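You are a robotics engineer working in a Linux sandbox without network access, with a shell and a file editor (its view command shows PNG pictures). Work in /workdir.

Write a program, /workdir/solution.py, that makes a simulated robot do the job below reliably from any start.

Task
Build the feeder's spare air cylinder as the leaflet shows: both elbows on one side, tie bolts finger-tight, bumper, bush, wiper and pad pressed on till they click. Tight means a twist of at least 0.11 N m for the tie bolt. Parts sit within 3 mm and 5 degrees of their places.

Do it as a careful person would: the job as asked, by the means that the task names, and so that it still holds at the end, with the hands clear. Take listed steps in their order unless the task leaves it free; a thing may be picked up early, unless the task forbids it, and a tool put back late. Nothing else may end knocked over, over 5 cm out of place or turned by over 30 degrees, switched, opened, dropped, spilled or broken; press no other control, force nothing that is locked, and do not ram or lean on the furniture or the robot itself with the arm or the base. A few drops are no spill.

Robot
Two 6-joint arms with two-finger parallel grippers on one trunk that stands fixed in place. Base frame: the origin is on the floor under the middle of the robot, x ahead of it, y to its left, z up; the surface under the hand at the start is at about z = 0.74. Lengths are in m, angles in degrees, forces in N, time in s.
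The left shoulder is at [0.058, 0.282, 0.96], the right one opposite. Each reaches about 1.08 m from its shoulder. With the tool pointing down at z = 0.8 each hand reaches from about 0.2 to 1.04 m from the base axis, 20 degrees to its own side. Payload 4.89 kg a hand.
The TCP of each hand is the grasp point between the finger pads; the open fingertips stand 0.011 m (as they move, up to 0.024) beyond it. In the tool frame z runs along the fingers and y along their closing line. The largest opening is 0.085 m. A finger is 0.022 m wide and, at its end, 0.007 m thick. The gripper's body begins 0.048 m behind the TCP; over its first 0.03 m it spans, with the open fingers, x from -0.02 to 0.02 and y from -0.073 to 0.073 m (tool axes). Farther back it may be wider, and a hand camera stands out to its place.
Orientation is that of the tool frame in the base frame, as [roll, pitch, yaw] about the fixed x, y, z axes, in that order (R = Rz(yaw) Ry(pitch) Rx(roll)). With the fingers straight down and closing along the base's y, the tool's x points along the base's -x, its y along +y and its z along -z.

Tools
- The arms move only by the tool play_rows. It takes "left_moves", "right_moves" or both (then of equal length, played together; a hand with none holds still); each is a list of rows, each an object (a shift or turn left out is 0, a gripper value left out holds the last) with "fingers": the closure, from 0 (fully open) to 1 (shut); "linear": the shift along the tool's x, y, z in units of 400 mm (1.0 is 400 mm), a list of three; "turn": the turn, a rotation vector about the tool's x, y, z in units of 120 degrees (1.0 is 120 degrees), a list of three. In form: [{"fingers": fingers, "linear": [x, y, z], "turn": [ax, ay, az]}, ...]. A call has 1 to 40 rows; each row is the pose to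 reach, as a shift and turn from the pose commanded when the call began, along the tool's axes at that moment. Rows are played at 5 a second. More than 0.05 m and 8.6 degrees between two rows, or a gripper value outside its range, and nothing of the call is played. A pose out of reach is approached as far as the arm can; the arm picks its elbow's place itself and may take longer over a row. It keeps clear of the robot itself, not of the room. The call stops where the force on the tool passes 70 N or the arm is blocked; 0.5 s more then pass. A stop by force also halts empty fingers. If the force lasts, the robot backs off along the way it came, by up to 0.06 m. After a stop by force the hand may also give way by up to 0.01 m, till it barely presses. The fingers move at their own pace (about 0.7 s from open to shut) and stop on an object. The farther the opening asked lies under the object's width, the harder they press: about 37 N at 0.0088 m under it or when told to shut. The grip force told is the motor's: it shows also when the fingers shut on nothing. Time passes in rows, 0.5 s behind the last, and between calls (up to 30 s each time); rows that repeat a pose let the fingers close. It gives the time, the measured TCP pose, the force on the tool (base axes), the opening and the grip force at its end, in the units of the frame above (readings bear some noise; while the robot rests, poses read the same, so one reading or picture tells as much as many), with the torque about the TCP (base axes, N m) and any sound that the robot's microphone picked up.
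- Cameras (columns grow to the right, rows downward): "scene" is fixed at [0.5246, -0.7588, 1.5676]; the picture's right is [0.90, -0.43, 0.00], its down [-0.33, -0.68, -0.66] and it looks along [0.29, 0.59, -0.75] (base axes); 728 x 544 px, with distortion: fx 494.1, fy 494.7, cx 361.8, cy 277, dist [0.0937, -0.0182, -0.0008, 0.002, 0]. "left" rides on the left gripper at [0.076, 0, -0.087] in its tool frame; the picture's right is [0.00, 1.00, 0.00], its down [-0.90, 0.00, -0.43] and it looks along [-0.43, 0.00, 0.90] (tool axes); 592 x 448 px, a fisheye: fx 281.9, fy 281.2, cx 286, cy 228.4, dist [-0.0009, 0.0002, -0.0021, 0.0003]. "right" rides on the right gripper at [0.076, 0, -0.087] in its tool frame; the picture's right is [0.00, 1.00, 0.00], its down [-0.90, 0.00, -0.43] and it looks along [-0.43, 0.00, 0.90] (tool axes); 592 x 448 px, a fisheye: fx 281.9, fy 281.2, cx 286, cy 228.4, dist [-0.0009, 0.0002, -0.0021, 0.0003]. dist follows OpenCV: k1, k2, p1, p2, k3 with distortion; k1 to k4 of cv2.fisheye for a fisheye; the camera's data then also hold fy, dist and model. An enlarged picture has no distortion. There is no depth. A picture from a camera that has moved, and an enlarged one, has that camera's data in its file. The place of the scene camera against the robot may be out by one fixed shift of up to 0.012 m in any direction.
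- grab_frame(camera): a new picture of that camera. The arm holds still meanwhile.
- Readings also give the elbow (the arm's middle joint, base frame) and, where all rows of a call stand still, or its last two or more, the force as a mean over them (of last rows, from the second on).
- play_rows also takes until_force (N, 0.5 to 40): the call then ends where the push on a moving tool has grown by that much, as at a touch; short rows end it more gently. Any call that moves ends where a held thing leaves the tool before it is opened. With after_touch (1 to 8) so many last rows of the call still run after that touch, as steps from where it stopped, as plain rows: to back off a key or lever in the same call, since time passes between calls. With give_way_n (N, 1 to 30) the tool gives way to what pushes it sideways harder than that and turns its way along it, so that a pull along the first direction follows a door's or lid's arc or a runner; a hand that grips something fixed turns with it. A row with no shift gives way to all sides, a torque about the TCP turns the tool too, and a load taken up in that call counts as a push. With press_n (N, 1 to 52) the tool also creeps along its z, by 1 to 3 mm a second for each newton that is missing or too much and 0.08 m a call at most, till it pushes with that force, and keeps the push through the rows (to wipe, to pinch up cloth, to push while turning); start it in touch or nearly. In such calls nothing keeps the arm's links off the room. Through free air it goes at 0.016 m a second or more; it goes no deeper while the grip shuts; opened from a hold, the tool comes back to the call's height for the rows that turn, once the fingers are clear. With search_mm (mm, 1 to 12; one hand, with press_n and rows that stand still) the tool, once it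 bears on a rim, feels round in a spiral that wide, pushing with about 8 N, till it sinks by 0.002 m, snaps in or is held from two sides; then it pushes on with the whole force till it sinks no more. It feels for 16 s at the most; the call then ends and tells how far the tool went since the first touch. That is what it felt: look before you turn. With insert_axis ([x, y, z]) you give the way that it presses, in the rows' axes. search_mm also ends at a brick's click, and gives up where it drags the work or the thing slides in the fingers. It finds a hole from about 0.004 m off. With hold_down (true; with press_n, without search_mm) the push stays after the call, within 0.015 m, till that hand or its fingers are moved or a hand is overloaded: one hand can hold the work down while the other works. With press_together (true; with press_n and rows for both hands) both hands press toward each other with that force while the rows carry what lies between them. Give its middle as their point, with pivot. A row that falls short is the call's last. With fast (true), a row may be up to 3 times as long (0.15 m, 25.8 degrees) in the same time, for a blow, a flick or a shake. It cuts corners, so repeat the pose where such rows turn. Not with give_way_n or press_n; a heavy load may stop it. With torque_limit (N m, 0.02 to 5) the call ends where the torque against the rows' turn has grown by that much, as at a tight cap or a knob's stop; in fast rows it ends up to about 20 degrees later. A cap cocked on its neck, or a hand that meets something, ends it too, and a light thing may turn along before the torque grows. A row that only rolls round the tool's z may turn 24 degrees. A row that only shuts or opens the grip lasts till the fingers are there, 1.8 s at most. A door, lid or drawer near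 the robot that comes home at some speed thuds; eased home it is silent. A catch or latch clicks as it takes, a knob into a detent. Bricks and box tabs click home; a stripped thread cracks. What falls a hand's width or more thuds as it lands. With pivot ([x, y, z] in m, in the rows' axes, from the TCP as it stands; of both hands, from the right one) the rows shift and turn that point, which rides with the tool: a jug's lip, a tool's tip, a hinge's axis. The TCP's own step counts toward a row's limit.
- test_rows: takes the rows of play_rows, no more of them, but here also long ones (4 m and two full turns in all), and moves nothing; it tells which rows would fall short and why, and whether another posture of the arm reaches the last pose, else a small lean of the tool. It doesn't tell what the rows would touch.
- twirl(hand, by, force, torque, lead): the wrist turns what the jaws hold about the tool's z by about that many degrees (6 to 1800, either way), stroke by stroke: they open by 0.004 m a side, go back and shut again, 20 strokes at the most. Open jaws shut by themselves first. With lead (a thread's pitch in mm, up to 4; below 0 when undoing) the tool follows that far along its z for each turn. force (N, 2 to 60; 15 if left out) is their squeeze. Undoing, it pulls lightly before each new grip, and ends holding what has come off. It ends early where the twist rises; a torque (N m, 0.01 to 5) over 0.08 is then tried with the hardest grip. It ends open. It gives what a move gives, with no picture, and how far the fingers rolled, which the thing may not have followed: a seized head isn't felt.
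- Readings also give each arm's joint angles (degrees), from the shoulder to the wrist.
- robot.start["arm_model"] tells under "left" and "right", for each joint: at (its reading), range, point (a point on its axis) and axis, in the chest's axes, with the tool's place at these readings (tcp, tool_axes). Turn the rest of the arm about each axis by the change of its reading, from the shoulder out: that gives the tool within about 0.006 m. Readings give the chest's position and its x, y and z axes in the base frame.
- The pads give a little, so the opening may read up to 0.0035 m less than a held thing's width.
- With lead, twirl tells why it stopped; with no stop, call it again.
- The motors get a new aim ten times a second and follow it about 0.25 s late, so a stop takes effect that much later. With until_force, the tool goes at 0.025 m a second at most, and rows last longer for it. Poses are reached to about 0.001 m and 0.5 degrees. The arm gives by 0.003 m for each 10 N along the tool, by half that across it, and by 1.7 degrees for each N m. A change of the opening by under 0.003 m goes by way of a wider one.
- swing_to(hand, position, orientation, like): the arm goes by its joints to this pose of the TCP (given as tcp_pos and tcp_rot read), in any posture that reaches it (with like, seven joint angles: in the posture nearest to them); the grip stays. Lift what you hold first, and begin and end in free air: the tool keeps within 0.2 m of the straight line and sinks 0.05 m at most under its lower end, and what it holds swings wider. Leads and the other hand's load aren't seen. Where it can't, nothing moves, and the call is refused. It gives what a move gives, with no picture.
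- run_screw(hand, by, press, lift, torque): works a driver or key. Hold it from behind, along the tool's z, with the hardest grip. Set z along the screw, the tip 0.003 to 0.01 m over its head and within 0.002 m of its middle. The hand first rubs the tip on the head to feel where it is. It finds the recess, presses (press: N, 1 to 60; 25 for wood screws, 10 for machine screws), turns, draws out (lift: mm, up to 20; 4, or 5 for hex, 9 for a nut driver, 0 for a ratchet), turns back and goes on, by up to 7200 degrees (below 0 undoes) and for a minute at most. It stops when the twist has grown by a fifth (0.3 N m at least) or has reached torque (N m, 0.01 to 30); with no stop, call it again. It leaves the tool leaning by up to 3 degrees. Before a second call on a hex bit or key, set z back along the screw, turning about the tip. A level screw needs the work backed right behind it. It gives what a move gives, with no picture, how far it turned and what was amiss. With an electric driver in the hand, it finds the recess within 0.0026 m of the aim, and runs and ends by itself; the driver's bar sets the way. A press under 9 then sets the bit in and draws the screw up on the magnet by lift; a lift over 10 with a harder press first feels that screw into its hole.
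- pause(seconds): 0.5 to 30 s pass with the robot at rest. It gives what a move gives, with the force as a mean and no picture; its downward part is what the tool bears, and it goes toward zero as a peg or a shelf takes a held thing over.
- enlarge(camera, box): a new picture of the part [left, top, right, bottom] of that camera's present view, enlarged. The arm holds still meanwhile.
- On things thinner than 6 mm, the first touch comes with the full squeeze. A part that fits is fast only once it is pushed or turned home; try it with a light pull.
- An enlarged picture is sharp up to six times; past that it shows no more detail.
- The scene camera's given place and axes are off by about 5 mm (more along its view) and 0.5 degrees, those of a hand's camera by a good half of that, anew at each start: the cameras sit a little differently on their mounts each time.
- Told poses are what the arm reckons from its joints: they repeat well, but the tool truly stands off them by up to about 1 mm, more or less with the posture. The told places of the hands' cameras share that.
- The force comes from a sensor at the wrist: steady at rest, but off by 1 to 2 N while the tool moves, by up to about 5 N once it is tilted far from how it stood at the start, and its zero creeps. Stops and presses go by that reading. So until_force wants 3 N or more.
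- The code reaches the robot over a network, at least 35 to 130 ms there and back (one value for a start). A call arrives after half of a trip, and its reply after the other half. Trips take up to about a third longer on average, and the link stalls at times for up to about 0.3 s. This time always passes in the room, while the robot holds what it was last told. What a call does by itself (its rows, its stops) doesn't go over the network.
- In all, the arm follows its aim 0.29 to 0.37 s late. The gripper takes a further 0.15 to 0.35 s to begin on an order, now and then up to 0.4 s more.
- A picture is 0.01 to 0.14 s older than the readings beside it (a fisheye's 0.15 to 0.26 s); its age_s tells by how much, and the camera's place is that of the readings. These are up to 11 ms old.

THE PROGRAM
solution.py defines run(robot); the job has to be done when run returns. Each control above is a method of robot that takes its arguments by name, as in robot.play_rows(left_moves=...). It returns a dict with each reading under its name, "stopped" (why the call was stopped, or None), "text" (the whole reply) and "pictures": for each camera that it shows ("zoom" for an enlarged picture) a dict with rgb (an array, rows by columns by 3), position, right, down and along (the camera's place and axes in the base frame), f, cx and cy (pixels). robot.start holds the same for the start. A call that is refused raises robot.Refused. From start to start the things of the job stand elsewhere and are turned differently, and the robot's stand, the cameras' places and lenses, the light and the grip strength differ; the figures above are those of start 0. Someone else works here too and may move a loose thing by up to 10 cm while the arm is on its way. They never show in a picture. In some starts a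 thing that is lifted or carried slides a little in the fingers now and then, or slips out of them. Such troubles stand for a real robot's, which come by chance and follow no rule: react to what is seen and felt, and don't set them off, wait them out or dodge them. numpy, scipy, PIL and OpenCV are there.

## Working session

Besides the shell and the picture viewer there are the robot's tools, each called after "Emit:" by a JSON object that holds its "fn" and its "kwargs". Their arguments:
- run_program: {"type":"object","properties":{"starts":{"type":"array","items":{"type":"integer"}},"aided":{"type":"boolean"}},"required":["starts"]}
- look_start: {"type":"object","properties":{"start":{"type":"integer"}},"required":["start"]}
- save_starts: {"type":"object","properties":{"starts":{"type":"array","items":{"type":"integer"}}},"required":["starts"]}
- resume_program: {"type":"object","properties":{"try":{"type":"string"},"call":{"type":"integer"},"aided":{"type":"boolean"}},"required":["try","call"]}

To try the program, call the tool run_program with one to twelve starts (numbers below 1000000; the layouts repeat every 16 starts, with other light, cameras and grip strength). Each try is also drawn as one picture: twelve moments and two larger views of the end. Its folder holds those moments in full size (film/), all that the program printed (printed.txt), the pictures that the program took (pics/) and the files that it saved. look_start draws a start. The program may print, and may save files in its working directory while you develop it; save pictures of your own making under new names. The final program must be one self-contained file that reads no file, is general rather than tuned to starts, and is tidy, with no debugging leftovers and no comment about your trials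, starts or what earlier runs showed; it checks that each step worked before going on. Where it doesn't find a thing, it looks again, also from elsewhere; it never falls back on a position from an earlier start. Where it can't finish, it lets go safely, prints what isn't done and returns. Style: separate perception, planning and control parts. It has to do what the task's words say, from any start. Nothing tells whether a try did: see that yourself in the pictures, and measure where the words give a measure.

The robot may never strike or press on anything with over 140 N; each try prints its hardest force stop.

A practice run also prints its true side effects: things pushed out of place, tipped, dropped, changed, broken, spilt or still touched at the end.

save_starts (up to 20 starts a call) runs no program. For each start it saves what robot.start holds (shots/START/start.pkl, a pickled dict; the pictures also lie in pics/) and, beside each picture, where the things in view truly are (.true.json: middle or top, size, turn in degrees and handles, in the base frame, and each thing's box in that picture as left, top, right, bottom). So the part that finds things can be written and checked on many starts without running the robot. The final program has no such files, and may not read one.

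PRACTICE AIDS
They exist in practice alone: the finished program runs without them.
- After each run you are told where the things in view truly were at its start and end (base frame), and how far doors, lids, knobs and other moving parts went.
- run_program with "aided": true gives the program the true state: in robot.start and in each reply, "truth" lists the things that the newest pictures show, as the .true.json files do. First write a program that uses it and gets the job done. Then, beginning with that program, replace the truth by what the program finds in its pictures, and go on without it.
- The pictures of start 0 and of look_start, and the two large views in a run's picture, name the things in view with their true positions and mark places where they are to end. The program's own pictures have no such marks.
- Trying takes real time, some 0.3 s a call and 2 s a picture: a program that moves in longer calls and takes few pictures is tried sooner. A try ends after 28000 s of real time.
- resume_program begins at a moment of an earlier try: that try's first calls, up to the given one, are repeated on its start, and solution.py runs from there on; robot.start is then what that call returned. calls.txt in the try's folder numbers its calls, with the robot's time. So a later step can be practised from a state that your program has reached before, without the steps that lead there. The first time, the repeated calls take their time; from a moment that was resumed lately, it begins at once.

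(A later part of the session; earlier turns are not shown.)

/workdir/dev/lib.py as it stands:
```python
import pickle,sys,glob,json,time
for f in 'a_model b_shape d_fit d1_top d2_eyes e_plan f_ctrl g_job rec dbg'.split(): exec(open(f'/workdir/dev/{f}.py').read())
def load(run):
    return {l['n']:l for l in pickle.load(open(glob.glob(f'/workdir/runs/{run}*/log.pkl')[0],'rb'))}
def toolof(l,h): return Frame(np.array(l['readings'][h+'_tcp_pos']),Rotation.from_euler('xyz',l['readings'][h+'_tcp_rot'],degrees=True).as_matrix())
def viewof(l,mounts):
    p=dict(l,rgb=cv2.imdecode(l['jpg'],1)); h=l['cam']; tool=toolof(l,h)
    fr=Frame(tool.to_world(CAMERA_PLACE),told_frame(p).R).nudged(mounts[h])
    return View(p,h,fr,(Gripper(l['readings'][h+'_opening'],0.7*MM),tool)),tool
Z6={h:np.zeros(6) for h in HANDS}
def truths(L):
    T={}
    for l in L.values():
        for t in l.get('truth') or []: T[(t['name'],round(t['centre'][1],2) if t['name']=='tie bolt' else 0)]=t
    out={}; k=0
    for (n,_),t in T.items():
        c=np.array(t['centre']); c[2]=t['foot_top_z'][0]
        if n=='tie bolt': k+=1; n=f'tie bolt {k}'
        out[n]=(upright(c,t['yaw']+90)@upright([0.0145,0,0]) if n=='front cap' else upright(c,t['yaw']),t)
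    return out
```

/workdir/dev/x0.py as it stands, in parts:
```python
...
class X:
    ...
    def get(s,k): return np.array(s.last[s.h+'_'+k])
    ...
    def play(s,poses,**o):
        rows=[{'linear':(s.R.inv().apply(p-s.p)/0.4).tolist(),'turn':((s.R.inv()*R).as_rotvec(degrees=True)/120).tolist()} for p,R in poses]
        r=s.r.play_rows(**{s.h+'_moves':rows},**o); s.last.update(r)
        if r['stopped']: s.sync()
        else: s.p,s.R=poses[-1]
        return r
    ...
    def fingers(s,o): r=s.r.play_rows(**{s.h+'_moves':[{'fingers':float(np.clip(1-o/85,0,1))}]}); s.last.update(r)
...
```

```bash
cd /workdir; cat dev/nt.sh dev/tr.sh; dev/tr.sh 034_start32 895 985 220 | sed -e 's/ t=[0-9.]*//; s/ T\[[^]]*\]//'
```

```text
#!/bin/bash
# nt.sh run from to  : notes only
grep '^## ' /workdir/runs/$1*/trace.txt | awk -v a=$2 -v b=$3 '{n=substr($2,2,length($2)-2)+0} n>=a && n<=b' | sed -e 's/^## //; s/  */ /g; s/\[ /[/g; s/ \]/]/g; s/\([0-9]\.[0-9]\)[0-9]\([] ]\)\(.*\] [01]\.[0-9]\)/\1\2\3/g' | cut -c1-${4:-200}
#!/bin/bash
# tr.sh run from to
awk -v a=$2 -v b=$3 '/^[0-9]/{n=$1} n>=a && n<=b' /workdir/runs/$1*/trace.txt | grep -v '^[0-9]* pause\|^[0-9]* enlarge' | sed -e 's/play_rows //; s/{} //; s/the force on the tool changed by as much as was asked/FORCE/; s/; the commanded pose now lies on the row.s line, as far along as the tool got//; s/; the commanded pose is now the measured one/ (sync)/; s/ (left hand)//; s/ (right hand)//; s/until_force/uf/' | cut -c1-${4:-400}
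895 l n=1 [0.7508, -0.0163, 0.9492] [179.9, 0.1, 153.6] F[1.8, 2.6, 0.6] o=0.0148 g=34.2 
896 l n=6 [0.7509, -0.0165, 0.9492] [-180.0, 0.0, 117.9] F[3.9, 2.7, 0.2] o=0.0148 g=34.8 
897 l n=1 [0.7509, -0.0165, 0.9492] [180.0, 0.0, 117.8] F[0.6, 0.1, 0.0] o=0.0207 g=0.1 
898 l n=3 [0.7505, -0.0173, 0.9493] [-180.0, 0.0, 135.2] F[0.4, 0.2, 0.3] o=0.0207 g=0.1 
899 l n=1 [0.7505, -0.0172, 0.9594] [-180.0, 0.1, 135.2] F[0.4, 0.1, 0.2] o=0.0207 g=0.1 
900 l n=1 [0.7504, -0.0171, 0.979] [-180.0, 0.1, 135.2] F[0.2, 0.3, 0.4] o=0.0207 g=0.0 
## [900]  tighten tie bolt 4 l None calls 142
901 l n=19 [0.3597, 0.2991, 1.1004] [-179.8, -0.1, -180.0] F[0.6, -0.2, 0.7] o=0.0207 g=0.1 
902 r n=17 [0.8796, -0.3739, 1.0895] [179.9, 5.0, 179.9] F[-0.8, -0.1, -0.5] o=0.0204 g=0.1 
904 grab_frame {'camera': 'right'} taken
905 r n=1 [0.8795, -0.3739, 1.0896] [179.9, 5.0, 179.9] F[-1.1, -0.5, -0.5] o=0.0445 g=0.1 
906 r n=14 [0.9522, -0.3742, 0.8205] [-179.9, 0.0, 150.3] F[-0.3, 0.5, -0.7] o=0.0445 g=0.0 
## [908]  seen flanged bush r [-30.   0.  -0.] d=[ 0.53  1.24 -0.21] r=[0.   0.   0.02] 0.95 ([0.953, -0.372, 0.754], 0.74, 0)
909 r n=2 [0.9531, -0.373, 0.8004] [-179.9, 0.1, 150.3] F[-0.3, 0.3, 0.0] o=0.0445 g=0.0 
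910 {'uf': 4.5} r n=4 [0.9529, -0.3731, 0.7849] [-179.9, 0.1, 149.8] F[0.4, -0.3, -0.5] o=0.0445 g=0.1 
911 r n=1 [0.9529, -0.3731, 0.785] [-179.9, 0.1, 149.8] F[-0.1, -0.5, -0.3] o=0.0291 g=34.7 
912 {'uf': 12} r n=8 [0.953, -0.373, 0.8197] [-180.0, 0.1, 149.8] F[0.2, 0.4, -1.6] o=0.0291 g=34.7 
913 r n=19 [0.7746, -0.0405, 1.041] [-179.9, 0.0, 179.7] F[0.4, -0.1, -0.6] o=0.0291 g=35.3 
## [915]  hand [-0. -0. -0.] d=[-0.64 -0.29  0.2 ] r=[-0.    0.31 -0.  ] 0.99
916 r n=1 [0.7755, -0.0407, 1.0408] [-179.8, 0.5, -179.8] F[0.0, 0.0, -0.2] o=0.0291 g=34.5 
917 {'uf': 7} r n=17 [0.7751, -0.04, 0.9594] [-179.8, 0.5, -179.8] F[-0.6, 0.1, -0.7] o=0.0288 g=34.7 
## [917]   peck [0. 0.] d=[0.27 0.1  3.39] r=[-0.29  0.02  0.23] [-0.6, 0.1, -0.7] 0
918 {'uf': 11} r n=13 [0.7748, -0.0397, 0.956] [179.9, 0.5, -179.9] F[-0.4, -0.9, 0.4] o=0.0288 g=34.7 heard: snap | stopped in row 13: FORCE
919 r n=1 [0.7746, -0.0408, 0.956] [179.9, 0.5, -179.9] F[-0.3, -0.3, -0.2] o=0.0381 g=0.0 
920 r n=2 [0.7748, -0.0405, 0.9847] [179.9, 0.5, -179.9] F[-0.6, -0.1, -0.7] o=0.0381 g=0.1 
921 r n=21 [0.3592, -0.4795, 1.1005] [-179.9, 0.1, -179.9] F[-0.2, -0.1, -0.8] o=0.0381 g=0.0 
922 l n=14 [0.751, 0.1377, 1.0898] [-179.8, -0.2, -180.0] F[0.5, -0.1, 0.4] o=0.0207 g=0.0 
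924 grab_frame {'camera': 'left'} taken
925 l n=1 [0.751, 0.1377, 1.09] [-179.8, -0.1, -180.0] F[0.0, 0.3, 0.3] o=0.0428 g=0.0 
926 l n=12 [0.7703, 0.1376, 0.8177] [-179.8, -0.1, 165.1] F[0.2, -0.3, 0.3] o=0.0428 g=0.0 
## [928]  seen blue wiper l [-15.  -0.  -0.] d=[1.55 2.46 0.04] r=[ 0.  0. -0.] 0.97 ([0.773, 0.141, 0.762], 0.758, 0)
929 l n=2 [0.7727, 0.1403, 0.7978] [-179.8, -0.1, 165.0] F[0.0, -0.1, 0.6] o=0.0428 g=0.0 
930 {'uf': 4.5} l n=4 [0.7726, 0.1399, 0.784] [-179.8, -0.1, 165.1] F[0.4, 0.1, 0.8] o=0.0428 g=0.1 
931 l n=1 [0.7725, 0.1399, 0.7839] [-179.8, -0.1, 165.1] F[0.3, 0.2, 0.4] o=0.0288 g=35.0 
932 {'uf': 6} l n=8 [0.7723, 0.1397, 0.8189] [-179.8, -0.1, 165.1] F[0.4, 0.1, 0.2] o=0.0288 g=34.5 
933 l n=13 [0.7738, -0.0414, 1.0212] [-179.8, 0.0, -179.6] F[0.1, -0.1, 0.7] o=0.0288 g=34.6 
## [935]  hand [ 0. -0. -0.] d=[ 0.18 -0.64  0.5 ] r=[-3.26  0.24  0.  ] 0.98
936 l n=1 [0.7741, -0.0417, 1.0209] [177.0, -0.7, -179.6] F[0.7, 0.1, 0.3] o=0.0288 g=34.3 
937 {'uf': 7} l n=11 [0.7749, -0.0415, 0.9692] [177.0, -0.7, -179.6] F[0.5, 0.2, 0.8] o=0.0288 g=34.5 
## [937]   peck [0. 0.] d=[0.05 0.16 3.86] r=[-0.02 -0.01  0.09] [0.5, 0.2, 0.8] 0
938 {'uf': 11} l n=14 [0.7746, -0.0415, 0.9651] [177.0, -0.7, -179.6] F[0.8, 0.7, 1.5] o=0.0288 g=34.8 heard: snap, pop | stopped in row 14: FORCE
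939 l n=1 [0.7746, -0.0414, 0.9651] [177.0, -0.7, -179.6] F[0.6, 0.3, 1.0] o=0.0367 g=0.1 
940 l n=2 [0.7751, -0.0416, 0.9929] [177.0, -0.6, -179.6] F[0.6, 0.0, 0.3] o=0.0367 g=0.0 
941 l n=1 [0.775, -0.0416, 0.9927] [177.0, -0.6, -179.6] F[0.6, 0.3, 0.3] o=0.0196 g=0.1 
942 l n=6 [0.7747, -0.0407, 0.9853] [177.0, -0.7, -179.6] F[0.5, 0.3, 0.8] o=0.0196 g=0.0 
943 {'uf': 4.5} l n=11 [0.7746, -0.0408, 0.9731] [177.1, -0.6, -179.6] F[0.2, -0.2, 1.3] o=0.0196 g=0.1 stopped in row 10: FORCE
944 {'press_n': 12} l n=10 [0.7746, -0.0423, 0.9726] [177.4, -0.4, -179.6] F[0.0, -0.4, 11.9] o=0.0199 g=0.7 
945 {'press_n': 18} l n=10 [0.7745, -0.0428, 0.9724] [177.8, -0.2, -179.6] F[-1.0, -1.9, 17.4] o=0.0204 g=2.1 
946 {'press_n': 26} l n=10 [0.7743, -0.0435, 0.9718] [178.0, 0.0, -179.7] F[-2.1, -1.4, 27.5] o=0.0221 g=5.9 
947 l n=5 [0.7745, -0.0428, 0.9724] [178.0, -0.3, -179.6] F[-0.3, 2.2, 2.3] o=0.0199 g=0.1 stopped in row 5: the held thing left the tool (sync)
948 l n=3 [0.7745, -0.0431, 0.996] [177.9, -0.2, -179.6] F[0.5, 0.4, 0.2] o=0.0196 g=0.1 
## [950]  placed d=[-0.24  0.23 -0.36] r=[-0.27 -0.26  0.  ] 0.96 clicks 0 ([0.775, -0.04, 0.944], 0.94, 0)
## [950] PRINT Trying again: the blue wiper has not clicked.
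951 l n=19 [0.3607, 0.2996, 1.0999] [179.9, 0.1, 179.9] F[0.4, 0.1, 0.0] o=0.0196 g=0.0 
952 r n=1 [0.3595, -0.4794, 1.1005] [-179.9, 0.1, -179.9] F[0.2, 0.0, -0.2] o=0.0431 g=0.0 
953 r n=21 [0.7736, -0.0402, 1.0004] [180.0, 0.1, -179.9] F[-0.4, 0.3, -0.6] o=0.0431 g=0.0 
## [955]  seen blue wiper r [ 0.  0. -0.] d=[-0.62 -0.01  0.31] r=[ 0.07 -0.34  0.  ] 0.98 ([0.775, -0.04, 0.944], 0.94, 0)
956 r n=1 [0.7737, -0.0399, 0.9803] [-179.9, 0.1, -179.9] F[0.1, 0.2, 0.0] o=0.0431 g=0.0 
957 {'uf': 4.5} r n=4 [0.7735, -0.04, 0.9665] [-179.9, 0.1, -179.9] F[-0.5, 0.2, -0.2] o=0.0431 g=0.0 
958 r n=1 [0.7734, -0.0401, 0.9666] [-179.9, 0.6, -179.9] F[-0.8, 0.3, 0.0] o=0.0288 g=35.0 
959 r n=1 [0.7734, -0.0401, 0.9666] [-179.9, 0.6, -179.9] F[-1.0, 0.7, -0.1] o=0.0288 g=34.6 
960 {'uf': 7} r n=1 [0.7734, -0.0399, 0.9705] [-179.9, 0.6, -179.9] F[0.3, 0.2, -0.7] o=0.0288 g=34.7 
## [960]   peck [0. 0.] d=[-0.62  0.97  4.21] r=[ 0.07 -0.34  0.  ] [0.3, 0.2, -0.7] 0
961 {'uf': 11} r n=15 [0.7734, -0.0401, 0.9664] [-179.9, 0.5, -179.9] F[0.0, 0.4, 0.5] o=0.0288 g=34.8 stopped in row 15: FORCE
962 r n=1 [0.7734, -0.0401, 0.9665] [-179.9, 0.5, -179.9] F[0.2, 0.3, -0.4] o=0.0375 g=0.1 
963 r n=2 [0.7731, -0.0402, 0.994] [-179.9, 0.5, -179.9] F[-0.5, -0.5, -0.8] o=0.0375 g=0.0 
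964 r n=1 [0.7732, -0.0403, 0.9941] [-179.9, 0.5, -179.9] F[-0.7, -0.4, -0.7] o=0.0196 g=0.0 
965 r n=6 [0.7732, -0.0401, 0.9872] [-179.9, 0.5, -179.9] F[0.0, 0.2, -0.4] o=0.0196 g=0.1 
966 {'uf': 4.5} r n=12 [0.7731, -0.0404, 0.9721] [-179.9, 0.5, -179.9] F[-0.4, 0.4, 0.5] o=0.0196 g=0.1 stopped in row 11: FORCE
967 {'press_n': 12} r n=10 [0.773, -0.0404, 0.972] [180.0, 0.7, -179.9] F[-1.3, -0.2, 12.0] o=0.0196 g=0.1 
968 {'press_n': 18} r n=10 [0.773, -0.0402, 0.972] [-180.0, 0.8, -179.9] F[-2.5, -0.8, 17.2] o=0.0199 g=1.4 
969 {'press_n': 26} r n=10 [0.7729, -0.0401, 0.9719] [-180.0, 1.0, -179.9] F[-3.8, -0.8, 26.2] o=0.0204 g=2.3 
970 r n=5 [0.7731, -0.0403, 0.972] [-180.0, 0.7, -179.9] F[-1.9, -0.7, 10.1] o=0.0196 g=0.8 
971 r n=3 [0.773, -0.0402, 0.9907] [-179.9, 0.5, -179.9] F[-0.1, 0.4, -0.4] o=0.0196 g=0.1 
## [973]  placed d=[-0.14  0.45 -0.26] r=[-0.16 -0.1   0.  ] 0.94 clicks 0 ([0.775, -0.04, 0.944], 0.94, 0)
## [973] PRINT Trying again: the blue wiper has not clicked.
974 r n=1 [0.7731, -0.0402, 0.9907] [-179.9, 0.5, -179.9] F[-0.5, 0.4, 0.2] o=0.0437 g=0.1 
975 r n=6 [0.7756, -0.041, 0.9999] [179.9, -0.3, -179.4] F[-0.4, -0.3, -0.2] o=0.0437 g=0.0 
## [977]  seen blue wiper r [ 1. -0.  0.] d=[-0.25  0.35  0.33] r=[-0.01 -0.36 -0.01] 0.98 ([0.775, -0.04, 0.944], 0.94, 0)
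978 r n=1 [0.7743, -0.0405, 0.9808] [180.0, 0.2, -179.9] F[-0.5, -0.1, -0.5] o=0.0437 g=0.0 
979 {'uf': 4.5} r n=4 [0.7744, -0.0409, 0.966] [180.0, 0.2, -179.9] F[0.4, -0.3, 0.1] o=0.0437 g=0.1 
980 r n=1 [0.7743, -0.0406, 0.9664] [179.9, 0.2, -179.9] F[-0.6, 0.3, 0.2] o=0.0288 g=34.7 
981 r n=1 [0.7749, -0.0406, 0.9665] [179.9, -0.4, -179.9] F[-1.7, 0.4, 0.0] o=0.0288 g=34.5 
982 {'uf': 7} r n=1 [0.7745, -0.0407, 0.9696] [179.8, -0.3, -179.9] F[-0.6, 2.4, -0.8] o=0.0288 g=34.1 
## [982]   peck [0. 0.] d=[-0.28  0.3   3.53] r=[ 0.09  0.14 -0.01] [-0.6, 2.4, -0.8] 0
983 {'uf': 11} r n=14 [0.7745, -0.0404, 0.9663] [-179.9, 0.0, -179.9] F[-0.7, 1.4, 0.9] o=0.0288 g=35.1 stopped in row 14: FORCE
984 r n=1 [0.7745, -0.0404, 0.9663] [-179.9, 0.0, -179.9] F[-0.5, 1.0, -0.2] o=0.0375 g=0.0 
985 r n=2 [0.7749, -0.0411, 0.994] [180.0, 0.1, -179.9] F[0.1, 1.0, -0.8] o=0.0375 g=0.0 
```

```bash
cd /workdir; for r in runs/034_start*; do echo "== $r"; grep -n 'heard' $r/trace.txt | sed -e 's/ t=[0-9.]*//; s/ T\[[^]]*\]//; s/play_rows //; s/the force on the tool changed by as much as was asked/FORCE/; s/; the commanded pose.*//' | cut -d: -f2- | cut -c1-210; done
```

```text
== runs/034_start32
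173 {'until_force': 11} l n=15 [0.7665, -0.0383, 0.8483] [178.6, 45.3, 164.3] F[-1.1, 0.8, 3.0] o=0.0392 g=34.1 heard: snap | stopped in row 15 (left hand): FORCE
918 {'until_force': 11} r n=13 [0.7748, -0.0397, 0.956] [179.9, 0.5, -179.9] F[-0.4, -0.9, 0.4] o=0.0288 g=34.7 heard: snap | stopped in row 13 (right hand): FORCE
938 {'until_force': 11} l n=14 [0.7746, -0.0415, 0.9651] [177.0, -0.7, -179.6] F[0.8, 0.7, 1.5] o=0.0288 g=34.8 heard: snap, pop | stopped in row 14 (left hand): FORCE
1004 {'until_force': 7} r n=1 [0.7751, -0.0411, 0.9699] [-180.0, -0.4, -179.5] F[-1.0, 0.4, -0.4] o=0.0288 g=34.9 heard: pop
1005 {'until_force': 11} r n=14 [0.7742, -0.0403, 0.9661] [179.7, -0.2, -179.5] F[-0.1, 0.9, 1.0] o=0.0288 g=34.9 heard: snap | stopped in row 14 (right hand): FORCE
1026 {'until_force': 7} r n=1 [0.7745, -0.0415, 0.9698] [180.0, -0.4, -179.8] F[0.4, 0.9, -1.3] o=0.0288 g=35.2 heard: pop
1027 {'until_force': 11} r n=14 [0.7747, -0.0406, 0.9659] [180.0, -0.4, -179.8] F[0.2, 0.9, 0.7] o=0.0288 g=34.4 heard: snap | stopped in row 14 (right hand): FORCE
== runs/034_start33
203 {'until_force': 11} l n=15 [0.7664, 0.0626, 0.8475] [-176.4, 45.5, 167.4] F[-0.2, -2.3, 0.1] o=0.0396 g=22.7 heard: snap | stopped in row 15 (left hand): FORCE
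1010 {'until_force': 11} r n=14 [0.7735, 0.0601, 0.9579] [-179.7, 15.6, 179.7] F[1.6, -0.9, -0.4] o=0.0284 g=22.7 heard: snap | stopped in row 14 (right hand): FORCE
1030 {'until_force': 11} l n=14 [0.7742, 0.06, 0.9654] [179.5, -0.6, 179.9] F[-2.5, 1.2, 0.7] o=0.0288 g=22.6 heard: snap | stopped in row 13 (left hand): FORCE
1050 {'until_force': 11} r n=15 [0.7739, 0.0589, 1.0009] [-179.9, 14.3, -150.2] F[0.9, -1.9, 0.4] o=0.04 g=22.9 heard: snap | stopped in row 15 (right hand): FORCE
== runs/034_start34
177 {'until_force': 11} l n=14 [0.6686, 0.0619, 0.8523] [179.7, 45.6, 164.6] F[0.4, -0.4, 1.2] o=0.0385 g=39.1 heard: snap | stopped in row 13 (left hand): FORCE
937 {'until_force': 11} r n=15 [0.6749, 0.0605, 0.9567] [-179.9, 0.4, -179.7] F[-3.7, 0.2, 1.1] o=0.0292 g=38.6 heard: snap | stopped in row 15 (right hand): FORCE
959 {'until_force': 11} l n=14 [0.6751, 0.0603, 0.9653] [-179.5, -0.5, 180.0] F[-0.6, -0.6, 0.8] o=0.0289 g=38.7 heard: snap, pop | stopped in row 14 (left hand): FORCE
== runs/034_start35
171 {'until_force': 11} l n=13 [0.7177, -0.0338, 0.847] [176.3, 44.9, 132.4] F[0.4, 0.4, 2.0] o=0.0389 g=26.3 heard: snap | stopped in row 13 (left hand): FORCE
950 {'until_force': 11} r n=15 [0.7239, -0.0393, 0.957] [179.3, 0.3, -179.6] F[-2.5, 1.6, 1.3] o=0.0293 g=26.9 heard: snap | stopped in row 14 (right hand): FORCE
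970 {'until_force': 11} l n=14 [0.7243, -0.0393, 0.9657] [-179.4, -0.4, -180.0] F[0.0, 1.4, 0.3] o=0.0288 g=27.1 heard: snap | stopped in row 14 (left hand): FORCE
990 {'until_force': 11} r n=15 [0.7239, -0.0395, 0.9992] [-179.8, 0.2, -165.2] F[-0.1, 0.0, 1.0] o=0.04 g=27.1 heard: snap | stopped in row 15 (right hand): FORCE
== runs/034_start36
175 {'until_force': 11} l n=15 [0.7656, -0.0384, 0.8486] [178.7, 45.4, 164.2] F[0.8, -1.3, 1.5] o=0.0393 g=21.5 heard: snap | stopped in row 15 (left hand): FORCE
1021 {'until_force': 11} r n=14 [0.7737, -0.0396, 0.9555] [179.8, 0.1, -180.0] F[-0.1, 0.6, 0.6] o=0.0291 g=22.2 heard: snap | stopped in row 14 (right hand): FORCE
1041 {'until_force': 11} l n=14 [0.7736, -0.04, 0.9648] [178.9, -0.1, 179.8] F[1.8, 0.2, 1.1] o=0.0285 g=21.9 heard: snap | stopped in row 14 (left hand): FORCE
1061 {'until_force': 11} r n=14 [0.7744, -0.0398, 0.9993] [-180.0, 0.3, -165.0] F[0.1, -0.2, 0.4] o=0.0399 g=22.0 heard: snap | stopped in row 14 (right hand): FORCE
== runs/034_start37
176 {'until_force': 11} l n=14 [0.6658, 0.0623, 0.8482] [-178.8, 45.6, 165.9] F[0.2, -0.4, 1.1] o=0.0391 g=25.0 heard: snap | stopped in row 14 (left hand): FORCE
969 {'until_force': 11} r n=15 [0.6743, 0.0603, 0.9567] [179.8, 0.4, -180.0] F[0.4, 0.1, 0.3] o=0.0288 g=24.6 heard: snap | stopped in row 15 (right hand): FORCE
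989 {'until_force': 11} l n=14 [0.6747, 0.0603, 0.9649] [179.0, -0.5, -179.9] F[1.5, 2.3, 0.7] o=0.0288 g=24.6 heard: snap | stopped in row 14 (left hand): FORCE
1009 {'until_force': 11} r n=14 [0.6743, 0.06, 0.9995] [-179.9, 0.4, -149.8] F[-1.0, 0.9, 1.1] o=0.0396 g=24.3 heard: snap | stopped in row 14 (right hand): FORCE
== runs/034_start38
== runs/034_start39
171 {'until_force': 11} l n=14 [0.8164, -0.0375, 0.8472] [177.2, 45.3, 163.0] F[0.3, -2.0, 0.6] o=0.04 g=39.2 heard: snap | stopped in row 14 (left hand): FORCE
938 {'until_force': 11} r n=13 [0.8232, -0.0399, 0.9588] [179.3, 15.5, -179.6] F[-3.2, 2.3, 0.8] o=0.0292 g=39.7 heard: snap | stopped in row 13 (right hand): FORCE
958 {'until_force': 11} l n=14 [0.8238, -0.039, 0.9675] [-179.5, 14.9, 179.9] F[0.8, 0.4, 0.6] o=0.0288 g=40.1 heard: snap | stopped in row 14 (left hand): FORCE
978 {'until_force': 11} r n=14 [0.8247, -0.0402, 0.9989] [179.2, 0.1, -164.9] F[-0.3, 0.7, 1.8] o=0.0396 g=40.0 heard: snap | stopped in row 14 (right hand): FORCE
== runs/034_start40
254 {'until_force': 11} l n=15 [0.6669, 0.0132, 0.8478] [-178.2, 45.2, 166.1] F[-0.3, -1.8, 1.7] o=0.0391 g=27.4 heard: snap | stopped in row 14 (left hand): FORCE
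1084 {'until_force': 11} r n=14 [0.6751, 0.0105, 0.9568] [179.7, 0.2, -179.6] F[-1.3, 1.3, 1.7] o=0.0289 g=27.9 heard: snap | stopped in row 14 (right hand): FORCE
1104 {'until_force': 11} l n=14 [0.6741, 0.0104, 0.9657] [-179.8, -0.6, -179.9] F[0.9, 0.4, 0.5] o=0.0289 g=28.1 heard: snap | stopped in row 14 (left hand): FORCE
1150 {'until_force': 11} r n=15 [0.6755, 0.0104, 0.999] [179.9, 0.4, -149.9] F[-0.6, 2.5, 0.9] o=0.0395 g=27.9 heard: snap | stopped in row 14 (right hand): FORCE
== runs/034_start41
174 {'until_force': 11} l n=14 [0.7668, 0.0112, 0.8487] [-178.9, 44.9, 165.9] F[1.0, 0.7, 2.8] o=0.04 g=42.6 heard: snap | stopped in row 14 (left hand): FORCE
934 {'until_force': 11} r n=15 [0.772, 0.0099, 0.9596] [179.5, 16.2, -179.9] F[0.7, -0.2, 1.8] o=0.0284 g=42.6 heard: snap | stopped in row 15 (right hand): FORCE
954 {'until_force': 11} l n=15 [0.7748, 0.0098, 0.9661] [179.6, -0.3, 179.6] F[0.8, -0.1, 0.9] o=0.0288 g=42.6 heard: snap | stopped in row 15 (left hand): FORCE
955 {} l n=1 [0.7747, 0.0092, 0.966] [180.0, -0.6, 179.6] F[0.7, 0.0, -0.3] o=0.0368 g=0.1 heard: pop
== runs/034_start42
175 {'until_force': 11} l n=15 [0.7163, -0.0372, 0.8475] [-176.9, 45.0, 167.5] F[0.1, -1.8, 2.7] o=0.0395 g=40.8 heard: snap | stopped in row 14 (left hand): FORCE
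176 {} l n=1 [0.7161, -0.037, 0.8472] [-176.8, 44.7, 167.1] F[-1.1, -1.4, 1.3] o=0.0485 g=0.0 heard: pop
180 {'until_force': 4.5} l n=11 [0.7167, -0.0372, 0.8575] [-176.9, 44.9, 167.6] F[-1.4, -0.8, 2.6] o=0.0264 g=0.3 heard: snap | stopped in row 9 (left hand): FORCE
918 {'until_force': 11} r n=13 [0.7233, -0.0396, 0.959] [179.9, 15.6, 179.9] F[-3.8, -0.4, -0.2] o=0.0293 g=42.4 heard: snap | stopped in row 13 (right hand): FORCE
938 {'until_force': 11} l n=14 [0.7246, -0.0396, 0.9652] [-177.6, 0.0, 180.0] F[0.3, -0.6, 2.0] o=0.0289 g=41.9 heard: snap | stopped in row 14 (left hand): FORCE
958 {'until_force': 11} r n=15 [0.7247, -0.0399, 0.9992] [-179.9, 0.5, -164.8] F[-0.8, -0.3, 0.6] o=0.0395 g=41.6 heard: snap | stopped in row 15 (right hand): FORCE
== runs/034_start47
173 {'until_force': 11} l n=15 [0.8169, -0.0377, 0.8479] [-177.2, 45.2, 167.0] F[-0.6, -1.0, 1.3] o=0.0399 g=23.5 heard: snap | stopped in row 15 (left hand): FORCE
```

```bash
cd /workdir; cat dev/rec.py dev/spy.py; cat dev/t9.py dev/t7.py dev/x0.py
```

```text
import pickle, base64, traceback, time
np.set_printoptions(precision=2, suppress=True, linewidth=200)
class Rec:
    """dev wrapper: logs calls and pictures"""
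    def __init__(s, robot):
        s._r = robot; s.start = robot.start; s.Refused = robot.Refused; s.last = dict(robot.start); s.n = 0; s.pics = []; s.f = open('trace.txt', 'w'); s.truth = {}
    def __getattr__(s, name):
        def f(**k):
            s.n += 1
            r = getattr(s._r, name)(**k)
            s.last.update(r)
            h = k.get('hand') or ('left' if 'left_moves' in k else 'right' if 'right_moves' in k else None)
            opt = {a: b for a, b in k.items() if not a.endswith('_moves') and a != 'insert_axis'}
            extra = [x for x in r['text'].split('\n') if not x.startswith(('left_', 'right_', 'chest', 't:', 'left joints', 'right joints'))]
            line = f"{s.n} {name} {opt}"
            if h:
                rows = k.get(h + '_moves', [])
                line += f" {h[0]} n={len(rows)} t={r['t']} {r[h+'_tcp_pos']} {r[h+'_tcp_rot']} F{r[h+'_force']} T{r[h+'_torque']} o={r[h+'_opening']} g={r[h+'_finger_force']}"
            s.f.write(line + ' ' + ' | '.join(extra) + '\n'); s.f.flush()
            for c, p in (r.get('pictures') or {}).items():
                q = dict(p); q['jpg'] = cv2.imencode('.png', np.ascontiguousarray(q.pop('rgb')))[1]
                s.pics.append(dict(q, n=s.n, cam=k.get('camera'), truth=r.get('truth'), readings={a: b for a, b in s.last.items() if a.startswith(('left_', 'right_'))}))
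            return r
        return f
    def note(s, *a):
        t = ' '.join(str(x) for x in a); s.f.write(f'## [{s.n}] ' + t + '\n'); s.f.flush()
    def save(s):
        pickle.dump(s.pics, open('log.pkl', 'wb'))
def rel(a, b):
    d = b.inverse() @ a
    return f"d={d.p*1000} r={Rotation.from_matrix(d.R).as_rotvec(degrees=True)}"


# ---- dev logging
def _spy():
    global run
    real_run = run
    R = []
    def note(*a): R[0].note(*a)
    def wrap(cls, name, after):
        f = getattr(cls, name)
        def g(s, *a, **k):
            pre = after(s, None, None, *a) if after.__name__.startswith('pre_') else None
            r = f(s, *a, **k)
            after(s, pre if pre is not None else True, r, *a)
            return r
        setattr(cls, name, g)
    def tr(name):
        return [(t['centre'], t['foot_top_z'][0], t['tilt']) for t in R[0].last.get('truth') or [] if t['name'] in name and 'bolt' not in name]
    def snap(s, kind, arm, part=None):
        b = s.bench
        R[0].pics[-1].setdefault('ctx', dict(kind=kind, part=part and part.name, mounts={h: m.copy() for h, m in s.mounts.items()}, places={t.name: (f.p, f.R) for t, f in b.places.items()}, fitted=[p.name for p in b.fitted], hold=arm and arm.part and (arm.hold.p, arm.hold.R)))
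    def standing(s, pre, r, arm, part): snap(s, 'standing', arm, part); note(' seen', part.name, arm.hand[0], tool_angles(arm.tool.R).round(), rel(r.frame, s.bench.places[part]), round(r.support, 2), *tr(part.name))
    def in_hand(s, pre, r, arm): snap(s, 'in_hand', arm, arm.part); note(' hand', tool_angles(arm.tool.R).round(), rel(r[0].frame, arm.held), round(r[0].support, 2))
    def at_seat(s, pre, r, arm, part): snap(s, 'at_seat', arm, part); note(' placed', rel(r.frame, s.bench.seat(part)), round(r.support, 2), 'clicks', arm.clicks, *tr(part.name))
    def hole(s, pre, r, arm, view): note(' hole', r * 1000)
    def calib(s, pre, r, hand, views): note('calib', hand, len(views), s.mounts[hand] * 1000, r.frame.p * 1000, round(r.frame.heading, 2), round(r.support, 2))
    def missing(s, pre, r, view):
        snap(s, 'missing', None)
        if r: note(' GONE', [(t.name, [view.colour_share(s.bench.places[t].to_world(t.face.points()), c, s.bench.bodies(t)) for c in (t.face.colour, 'teal')]) for t in r])
    def peck(s, pre, r, seat, offset, a, b): note('  peck', offset[:2] * 1000, rel(s.held, seat), s.reading('force'), s.clicks)
    def pre_tighten(s, pre, r, bolt, seat, grasp):
        if pre is None: return R[0].n
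        note(' tighten', bolt.name, grasp.hand[0], r, 'calls', R[0].n - pre)
    def pre_survey(s, pre, r):
        if pre is None: return dict(s.bench.places)
        b = s.bench
        note('survey', 'missing', [t.name for t in (FIXTURE, *RACKS, *LEAFLET_ORDER) if t not in b.places], 'changed', [(t.name, f.p.round(3).tolist()) for t, f in b.places.items() if pre and (t not in pre or np.linalg.norm(pre[t].p - f.p) > 0.006)])
        pickle.dump(dict(edges=b.edges, clutter=b.clutter, places={t.name: (f.p, f.R) for t, f in b.places.items()}), open('map.pkl' if s.surveys == 1 else f'map{s.surveys}.pkl', 'wb'))
    for cls, name, f in ((Eyes, 'standing', standing), (Eyes, 'in_hand', in_hand), (Eyes, 'at_seat', at_seat), (Eyes, 'bolt_hole', hole), (Eyes, 'calibrate', calib), (Eyes, 'missing', missing), (Hand, 'peck', peck), (Hand, 'tighten', pre_tighten), (Job, 'survey', pre_survey)): wrap(cls, name, f)
    def run(robot):
        import builtins
        globals()['print'] = lambda *a: (builtins.print(f'[{R[0].n}]', *a), note('PRINT', *a))
        R.append(Rec(robot)); t0 = time.time()
        try: real_run(R[0])
        except Exception: print(traceback.format_exc())
        R[0].grab_frame(camera='scene'); R[0].save(); print('calls', R[0].n, 'real', round(time.time() - t0), 'cpu', round(time.process_time()))
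_spy()
exec(open('/workdir/dev/lib.py').read())
TH={t.name:t for t in (FIXTURE,*RACKS,*LEAFLET_ORDER)}
def ctx(L,n):
    l=L[n]; c=l['ctx']; v,tool=viewof(l,c['mounts'])
    b=Bench(.74); b.places={TH[k]:Frame(*f) for k,f in c['places'].items()}; b.fitted=[TH[k] for k in c['fitted']]
    key=(id(L),l['cam'])
    if key not in ctx.t: ctx.t[key]=np.median([viewof(x,c['mounts'])[0].bench_colour(.74) for x in [x for x in L.values() if x.get('model')=='fisheye' and x['cam']==l['cam']][:6]],axis=0)
    v.balance(ctx.t[key]); return v,b,TH.get(c['part']),tool
ctx.t={}
def true_of(l,name):
    t=[t for t in l['truth'] if t['name'] in name]
    if not t: return None
    t=t[0]; c=np.array(t['centre']); c[2]=t['foot_top_z'][0]
    return upright(c,t['yaw']+90)@upright([0.0145,0,0]) if name=='front cap' else upright(c,t['yaw'])
exec(open('/workdir/dev/lib.py').read())
TH={t.name:t for t in (FIXTURE,*RACKS,*LEAFLET_ORDER)}
def ld(r):
    n=int(r.split('start')[-1]); st=pickle.load(open(f'/workdir/shots/{n%16}/start.pkl','rb'))
    M=pickle.load(open('/workdir/runs/'+r+'/map.pkl','rb')); b=Bench(.74); b.edges=M['edges']; b.clutter=M['clutter']; b.places={TH[k]:Frame(*f) for k,f in M['places'].items()}
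    return b,Planner(st,b)
import numpy as np
from scipy.spatial.transform import Rotation as Ro
np.set_printoptions(precision=2,suppress=True)
class X:
    def __init__(s,robot,h='right'):
        s.r=robot; s.h=h; s.last=dict(robot.start)
        s.p0=np.array(s.last[h+'_tcp_pos']); s.R0=Ro.from_euler('xyz',s.last[h+'_tcp_rot'],degrees=True)
        s.p,s.R=s.p0,s.R0
    def get(s,k): return np.array(s.last[s.h+'_'+k])
    def sync(s): s.p=s.get('tcp_pos'); s.R=Ro.from_euler('xyz',s.get('tcp_rot'),degrees=True)
    def pose(s,a,off=(0,0,0),roll=0):
        R=s.R0*Ro.from_euler('z',a,degrees=True); R2=R*Ro.from_euler('x',roll,degrees=True)
        return s.p0+R.apply(np.array(off)/1000+[0,0,0.019])-R2.apply([0,0,0.019]),R2
    def play(s,poses,**o):
        rows=[{'linear':(s.R.inv().apply(p-s.p)/0.4).tolist(),'turn':((s.R.inv()*R).as_rotvec(degrees=True)/120).tolist()} for p,R in poses]
        r=s.r.play_rows(**{s.h+'_moves':rows},**o); s.last.update(r)
        if r['stopped']: s.sync()
        else: s.p,s.R=poses[-1]
        return r
    def sweep(s,a,b,n,off=(0,0,0),roll=0,hold=0,**o): return s.play([s.pose(x,off,roll) for x in np.linspace(a,b,n+1)[1:]]+[s.pose(b,off,roll)]*hold,**o)
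    def fingers(s,o): r=s.r.play_rows(**{s.h+'_moves':[{'fingers':float(np.clip(1-o/85,0,1))}]}); s.last.update(r)
    def ang(s): return (s.R0.inv()*s.R).as_rotvec(degrees=True)[2]
    def wrench(s,n=4):
        w=[]
        for _ in range(n): s.last.update(s.r.pause(seconds=0.5)); w.append(np.r_[s.get('force'),s.get('torque')])
        w=np.mean(w,0); return np.r_[s.R.inv().apply(w[:3]),s.R.inv().apply(w[3:])*100]
    def yaw(s,k=0):
        r=s.r.grab_frame(camera='scene'); t=[t for t in r['truth'] if t['name']=='tie bolt'][k]
        return t['yaw'],t['centre'],t['tilt']
```

```bash
cd /workdir; cp solution.py dev/solution_dev_last.py; cat > dev/x1.py <<'EOF'
def snd(r): return [x for x in r['text'].split('\n') if 'heard' in x], (r['stopped'] or '')[:30]
def tru(x):
    r=x.r.grab_frame(camera='scene'); return [(t['name'],t['centre'],t['foot_top_z'],t['tilt']) for t in r['truth'] if 'bush' in t['name'] or 'wiper' in t['name']]
def up(x,d,step=1.0,**o):
    n=int(abs(d)/step+0.5); r=x.play([(x.p+np.array([0,0,d*k/n/1000]),x.R) for k in range(1,n+1)],**o)
    print('move',d,o,x.get('tcp_pos')*1000,x.get('force'),snd(r)); return r
def fing(x,o):
    x.fingers(o); print('fingers',o,x.get('opening'),x.get('finger_force'),x.get('force'),snd(x.last))
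EOF
cat dev/x0.py dev/x1.py > solution.py; cat >> solution.py <<'EOF'
def run(robot):
    x=X(robot,'left'); print(tru(x))
    up(x,4); print(tru(x))
    up(x,8,2); print(tru(x))
    up(x,-8,2); up(x,-11,0.8,until_force=11); print(tru(x))
    up(x,30,3); print(tru(x))
    up(x,-26,3,until_force=7); up(x,-11,0.8,until_force=11); print(tru(x))
    up(x,4); print(tru(x))
EOF
```

```text
(no output)
```

Emit:
{"fn": "resume_program", "kwargs": {"try": "034_start34", "call": 959, "aided": true}}

```text
start 34: the program ran to its end; ended at 1874 s after 15 calls; force stops 0; side effects: rm wiper is still touched; picture: runs/035_start34/film.png
truly, at the start (base frame, m): green seal middle [0.665, 0.403, 0.76], turned -89.0 degrees; black cushion middle [0.86, 0.206, 0.746], turned -37.0 degrees; piston rod middle [0.76, 0.196, 0.833], turned 129.0 degrees; brown sensing ring middle [0.666, 0.323, 0.762], turned -89.0 degrees; white stop tube middle [0.578, 0.252, 0.751], turned -138.0 degrees; barrel middle [0.838, 0.094, 0.795], turned -168.0 degrees; front cap middle [0.581, -0.133, 0.761], turned -80.0 degrees; orange bumper middle [0.667, 0.254, 0.762], turned -89.0 degrees; flanged bush middle [0.656, -0.321, 0.754], turned -159.0 degrees; blue wiper middle [0.668, 0.194, 0.762], turned -89.0 degrees; red pusher pad middle [0.53, -0.01, 0.751], turned 37.0 degrees; tie bolt middle [0.794, -0.095, 0.831], turned -70.0 degrees; tie bolt middle [0.809, -0.137, 0.831], turned -70.0 degrees; tie bolt middle [0.825, -0.179, 0.831], turned -70.0 degrees; tie bolt middle [0.84, -0.221, 0.831], turned -70.0 degrees; peg board middle [0.666, 0.304, 0.751], turned -89.0 degrees
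truly, at the end (base frame, m): green seal middle [0.675, 0.06, 0.782], turned 21.0 degrees; black cushion middle [0.675, 0.06, 0.793], turned -96.0 degrees; piston rod middle [0.675, 0.06, 0.883], turned 115.0 degrees; brown sensing ring middle [0.676, 0.06, 0.819], turned -104.0 degrees; white stop tube middle [0.675, 0.06, 0.842], turned -138.0 degrees; barrel middle [0.675, 0.06, 0.84], turned -168.0 degrees; front cap middle [0.66, 0.061, 0.91], turned -90.0 degrees; orange bumper middle [0.675, 0.06, 0.827], turned -105.0 degrees; flanged bush middle [0.675, 0.06, 0.929], turned -158.0 degrees; blue wiper middle [0.675, 0.06, 0.948], turned -74.0 degrees; red pusher pad middle [0.53, -0.01, 0.751], turned 37.0 degrees; tie bolt middle [0.699, 0.084, 0.86], turned -173.0 degrees; tie bolt middle [0.651, 0.036, 0.86], turned -54.0 degrees; tie bolt middle [0.699, 0.036, 0.86], turned -142.0 degrees; tie bolt middle [0.651, 0.084, 0.86], turned -137.0 degrees; bolt holder middle [0.815, -0.157, 0.765], turned -70.0 degrees
[('flanged bush', [0.675, 0.06, 0.925], [0.911, 0.94], 0), ('blue wiper', [0.675, 0.06, 0.944], [0.94, 0.948], 0)]
move 4 {} [675.6  60.4 969.4] [-0.5 -0.8 -1.9] ([], '')
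[('flanged bush', [0.675, 0.06, 0.929], [0.915, 0.944], 0), ('blue wiper', [0.675, 0.06, 0.948], [0.944, 0.952], 0)]
move 8 {} [675.4  60.3 976.9] [-0.8 -0.3 -1.1] ([], '')
[('flanged bush', [0.675, 0.06, 0.937], [0.922, 0.952], 0), ('blue wiper', [0.675, 0.06, 0.956], [0.952, 0.96], 0)]
move -8 {} [675.7  60.3 969. ] [-1.4 -1.4 -1.1] ([], '')
move -11 {'until_force': 11} [675.3  60.1 965.5] [-0.6 -0.9  1. ] ([], 'stopped in row 14 (left hand):')
[('flanged bush', [0.675, 0.06, 0.925], [0.911, 0.94], 0), ('blue wiper', [0.675, 0.06, 0.944], [0.94, 0.948], 0)]
move 30 {} [675.5  60.4 995.2] [-1.1 -0.8 -1.4] ([], '')
[('flanged bush', [0.675, 0.06, 0.955], [0.941, 0.97], 0), ('blue wiper', [0.675, 0.06, 0.974], [0.97, 0.978], 0)]
move -26 {'until_force': 7} [675.7  60.4 969.5] [-1.  -1.  -0.1] ([], '')
move -11 {'until_force': 11} [675.7  60.4 965.2] [ 0.2 -0.7  1.7] ([], 'stopped in row 13 (left hand):')
[('flanged bush', [0.675, 0.06, 0.925], [0.911, 0.94], 0), ('blue wiper', [0.675, 0.06, 0.944], [0.94, 0.948], 0)]
move 4 {} [675.7  60.4 969.3] [ 0.  -0.1 -0.7] ([], '')
[('flanged bush', [0.675, 0.06, 0.929], [0.915, 0.944], 0), ('blue wiper', [0.675, 0.06, 0.948], [0.944, 0.952], 0)]
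```

```bash
cd /workdir; cat dev/x0.py dev/x1.py > solution.py; cat >> solution.py <<'EOF'
def run(robot):
    x=X(robot,'left'); print(tru(x))
    fing(x,38); up(x,-9,2); fing(x,25.5); print(tru(x))
    up(x,-7,0.8,until_force=11); print(tru(x))
    up(x,3,0.5,until_force=3); print(tru(x))
    up(x,3,0.5,until_force=5); print(tru(x))
    up(x,5,0.5,until_force=8); print(tru(x))
    up(x,-20,0.8,until_force=11); print(tru(x))
    fing(x,38); print(tru(x))
EOF
```

```text
(no output)
```

Emit:
{"fn": "resume_program", "kwargs": {"try": "034_start34", "call": 959, "aided": true}}

```text
start 34: the program ran to its end; ended at 1875 s after 17 calls; force stops 0; side effects: none; picture: runs/036_start34/film.png
truly, at the start (base frame, m): green seal middle [0.665, 0.403, 0.76], turned -89.0 degrees; black cushion middle [0.86, 0.206, 0.746], turned -37.0 degrees; piston rod middle [0.76, 0.196, 0.833], turned 129.0 degrees; brown sensing ring middle [0.666, 0.323, 0.762], turned -89.0 degrees; white stop tube middle [0.578, 0.252, 0.751], turned -138.0 degrees; barrel middle [0.838, 0.094, 0.795], turned -168.0 degrees; front cap middle [0.581, -0.133, 0.761], turned -80.0 degrees; orange bumper middle [0.667, 0.254, 0.762], turned -89.0 degrees; flanged bush middle [0.656, -0.321, 0.754], turned -159.0 degrees; blue wiper middle [0.668, 0.194, 0.762], turned -89.0 degrees; red pusher pad middle [0.53, -0.01, 0.751], turned 37.0 degrees; tie bolt middle [0.794, -0.095, 0.831], turned -70.0 degrees; tie bolt middle [0.809, -0.137, 0.831], turned -70.0 degrees; tie bolt middle [0.825, -0.179, 0.831], turned -70.0 degrees; tie bolt middle [0.84, -0.221, 0.831], turned -70.0 degrees; peg board middle [0.666, 0.304, 0.751], turned -89.0 degrees
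truly, at the end (base frame, m): green seal middle [0.675, 0.06, 0.782], turned 21.0 degrees; piston rod middle [0.675, 0.06, 0.883], turned 115.0 degrees; barrel middle [0.675, 0.06, 0.84], turned -168.0 degrees; front cap middle [0.66, 0.061, 0.91], turned -90.0 degrees; flanged bush middle [0.675, 0.06, 0.926], turned -158.0 degrees; blue wiper middle [0.675, 0.06, 0.944], turned -74.0 degrees; red pusher pad middle [0.53, -0.01, 0.751], turned 37.0 degrees; tie bolt middle [0.651, 0.036, 0.86], turned -54.0 degrees; tie bolt middle [0.699, 0.036, 0.86], turned -142.0 degrees; tie bolt middle [0.651, 0.084, 0.86], turned -137.0 degrees; bolt holder middle [0.815, -0.157, 0.765], turned -70.0 degrees; peg board middle [0.667, 0.303, 0.751], turned -89.0 degrees; piston stand middle [0.775, 0.31, 0.748], turned -90.0 degrees; leaflet middle [1.018, 0.092, 0.873], turned -89.0 degrees
[('flanged bush', [0.675, 0.06, 0.925], [0.911, 0.94], 0), ('blue wiper', [0.675, 0.06, 0.944], [0.94, 0.948], 0)]
fingers 38 0.0377 0.0 [-0.5 -0.7 -1.1] ([], '')
move -9 {} [675.3  60.3 955.9] [-0.9 -0.5  0.2] ([], '')
fingers 25.5 0.0292 15.2 [-1.1  0.   0.2] ([], '')
[('flanged bush', [0.675, 0.06, 0.925], [0.911, 0.94], 0), ('blue wiper', [0.675, 0.06, 0.944], [0.94, 0.948], 0)]
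move -7 {'until_force': 11} [675.5  60.4 954.2] [-1.4  2.4  9.8] (['heard: snap'], '')
[('flanged bush', [0.675, 0.061, 0.926], [0.911, 0.94], 0), ('blue wiper', [0.675, 0.061, 0.944], [0.94, 0.948], 0)]
move 3 {'until_force': 3} [675.5  60.4 954.2] [-0.2  2.   4.5] ([], '')
[('flanged bush', [0.675, 0.06, 0.926], [0.911, 0.94], 0), ('blue wiper', [0.675, 0.061, 0.944], [0.94, 0.948], 0)]
move 3 {'until_force': 5} [675.5  60.4 954.2] [0.6 1.1 0.3] ([], '')
[('flanged bush', [0.675, 0.06, 0.926], [0.911, 0.94], 0), ('blue wiper', [0.675, 0.06, 0.944], [0.94, 0.948], 0)]
move 5 {'until_force': 8} [675.8  60.7 958. ] [-1.3 -0.6 -2.1] ([], 'stopped in row 10 (left hand):')
[('flanged bush', [0.675, 0.06, 0.926], [0.911, 0.94], 0), ('blue wiper', [0.675, 0.06, 0.944], [0.94, 0.948], 0)]
move -20 {'until_force': 11} [676.3  60.7 954. ] [-0.8 -0.4  0.7] ([], 'stopped in row 14 (left hand):')
[('flanged bush', [0.675, 0.06, 0.926], [0.911, 0.94], 0), ('blue wiper', [0.675, 0.06, 0.944], [0.94, 0.948], 0)]
fingers 38 0.0377 0.0 [-0.7 -0.6  0.3] ([], '')
[('flanged bush', [0.675, 0.06, 0.926], [0.911, 0.94], 0), ('blue wiper', [0.675, 0.06, 0.944], [0.94, 0.948], 0)]
```

```bash
cd /workdir; dev/nt.sh 034_start38 0 200 170 | head -50; echo ...; dev/nt.sh 034_start38 240 440 190 | grep -v peck
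```

```text
[21] survey missing ['tie bolt 4'] changed []
[41] survey missing [] changed [('tie bolt 2', [0.841, -0.104, 0.746]), ('tie bolt 3', [0.844, -0.151, 0.746]), ('tie bolt 4', [0.847, -0.197, 0.746])]
[60] calib left 6 [1.71 -2.09 -2.13 -0.64 -5. 0.02] [675.19 -39.69 740.02] -0.02 0.89
[79] calib right 6 [1.0 0.06 -4.74 -2.34 4.72 -0.64] [674.08 -39.71 740.29] 0.0 0.84
[87] seen green seal l [15. -0. -40.] d=[2.7 2.18 0.09] r=[0. 0. 0.] 0.77 ([0.559, 0.214, 0.76], 0.758, 0)
[94] seen green seal l [-165. -0. -3.] d=[0.4 0.89 0.04] r=[0.13 0.9 0.03] 0.95 ([0.561, 0.208, 0.761], 0.751, 11)
[102] hand [-30. 0. 7.] d=[0.1 -0.37 0.3] r=[0.11 -1.41 0.] 0.98
[104] peck [0. 0.] d=[-0.71 0.47 11.13] r=[0.04 -0.01 -0.06] [0.1, -0.3, 2.0] 0
[108] placed d=[0.2 0.23 0.79] r=[-0.02 -0.13 0.] 0.95 clicks 0 ([0.675, -0.04, 0.782], 0.78, 0)
[116] seen black cushion r [-0. 0. 0.] d=[1.2 0.37 0.29] r=[0. 0. -0.01] 0.97 ([0.756, -0.041, 0.746], 0.74, 0)
[123] hand [15. 0. 0.] d=[0.2 -0. 0.2] r=[0.41 0.15 0.] 1.0
[126] peck [0. 0.] d=[-0.14 -0.09 0.93] r=[0.21 0.05 -0.08] [-2.6, -1.8, 8.9] 0
[131] placed d=[-0.3 -0.2 -0.23] r=[0.09 0.19 0.] 0.95 clicks 0 ([0.675, -0.04, 0.793], 0.787, 0)
[139] seen piston rod l [-0. 25. -0.] d=[1.3 0.95 0.1] r=[0. 0. 0.02] 0.92 ([0.887, 0.29, 0.833], 0.74, 0)
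[148] hand [-30. 25. 0.] d=[-0.6 0.25 0.1] r=[0.15 0.88 -0.] 0.87
[151] peck [0. 0.] d=[2.36 0.3 0.06] r=[0.06 -0.52 0.03] [1.5, -0.6, 6.2] 0
[156] placed d=[0.1 -0.22 -0.74] r=[0.34 0.53 0.] 0.79 clicks 0 ([0.675, -0.041, 0.883], 0.79, 0)
[163] seen brown sensing ring l [-30. 45. 0.] d=[2.4 1.04 0.13] r=[0. 0. 0.] 0.91 ([0.528, 0.14, 0.762], 0.758, 0)
[170] hand [-16. 45. 0.] d=[-0.5 0.14 0.] r=[-0.21 0.24 -0.12] 0.93
[172] peck [0. 0.] d=[0.21 -0.06 0.02] r=[-0.24 -0.09 0.24] [2.3, -0.9, 6.0] 0
[176] placed d=[0.1 0.14 0.21] r=[0.1 0.1 -0.] 0.96 clicks 0 ([0.676, -0.04, 0.819], 0.815, 0)
[183] seen orange bumper l [-30. 45. 0.] d=[1.8 0.72 0.02] r=[0. 0. 0.] 0.93 ([0.5, 0.076, 0.762], 0.758, 0)
[190] hand [-15. 45. -0.] d=[0.4 -0.14 -0.2] r=[11.69 16.67 -0.22] 0.96
[195] peck [0. 0.] d=[-1.28 0.2 145.56] r=[-0.33 -0.59 -0.07] [4.0, -1.8, 10.3] 0
[199] peck [1.2 0.] d=[0.46 -0.12 145.74] r=[-0.19 -0.21 0.04] [2.6, -0.8, 8.8] 0
...
[262] hand [-12. 65. -4.] d=[-2.5 -0.79 1.97] r=[5.56 6.52 -0.44] 0.42
[329] PRINT Trying again: the orange bumper does not go home.
[410] seen orange bumper l [-30. 46. -0.] d=[-8.2 10.01 -21.13] r=[0.25 0.52 0.] 0.3 ([0.51, 0.073, 0.762], 0.75, 25)
[410] PRINT Trying again: the orange bumper is not where it was.
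[431] survey missing [] changed [('orange bumper', [0.507, 0.073, 0.758])]
[436] seen orange bumper l [-30. 45. -0.] d=[3.9 -0.47 0.82] r=[-0. 0. -0.] 0.22 ([0.51, 0.073, 0.762], 0.75, 25)
[436] PRINT Trying again: the orange bumper is not where it was.
```

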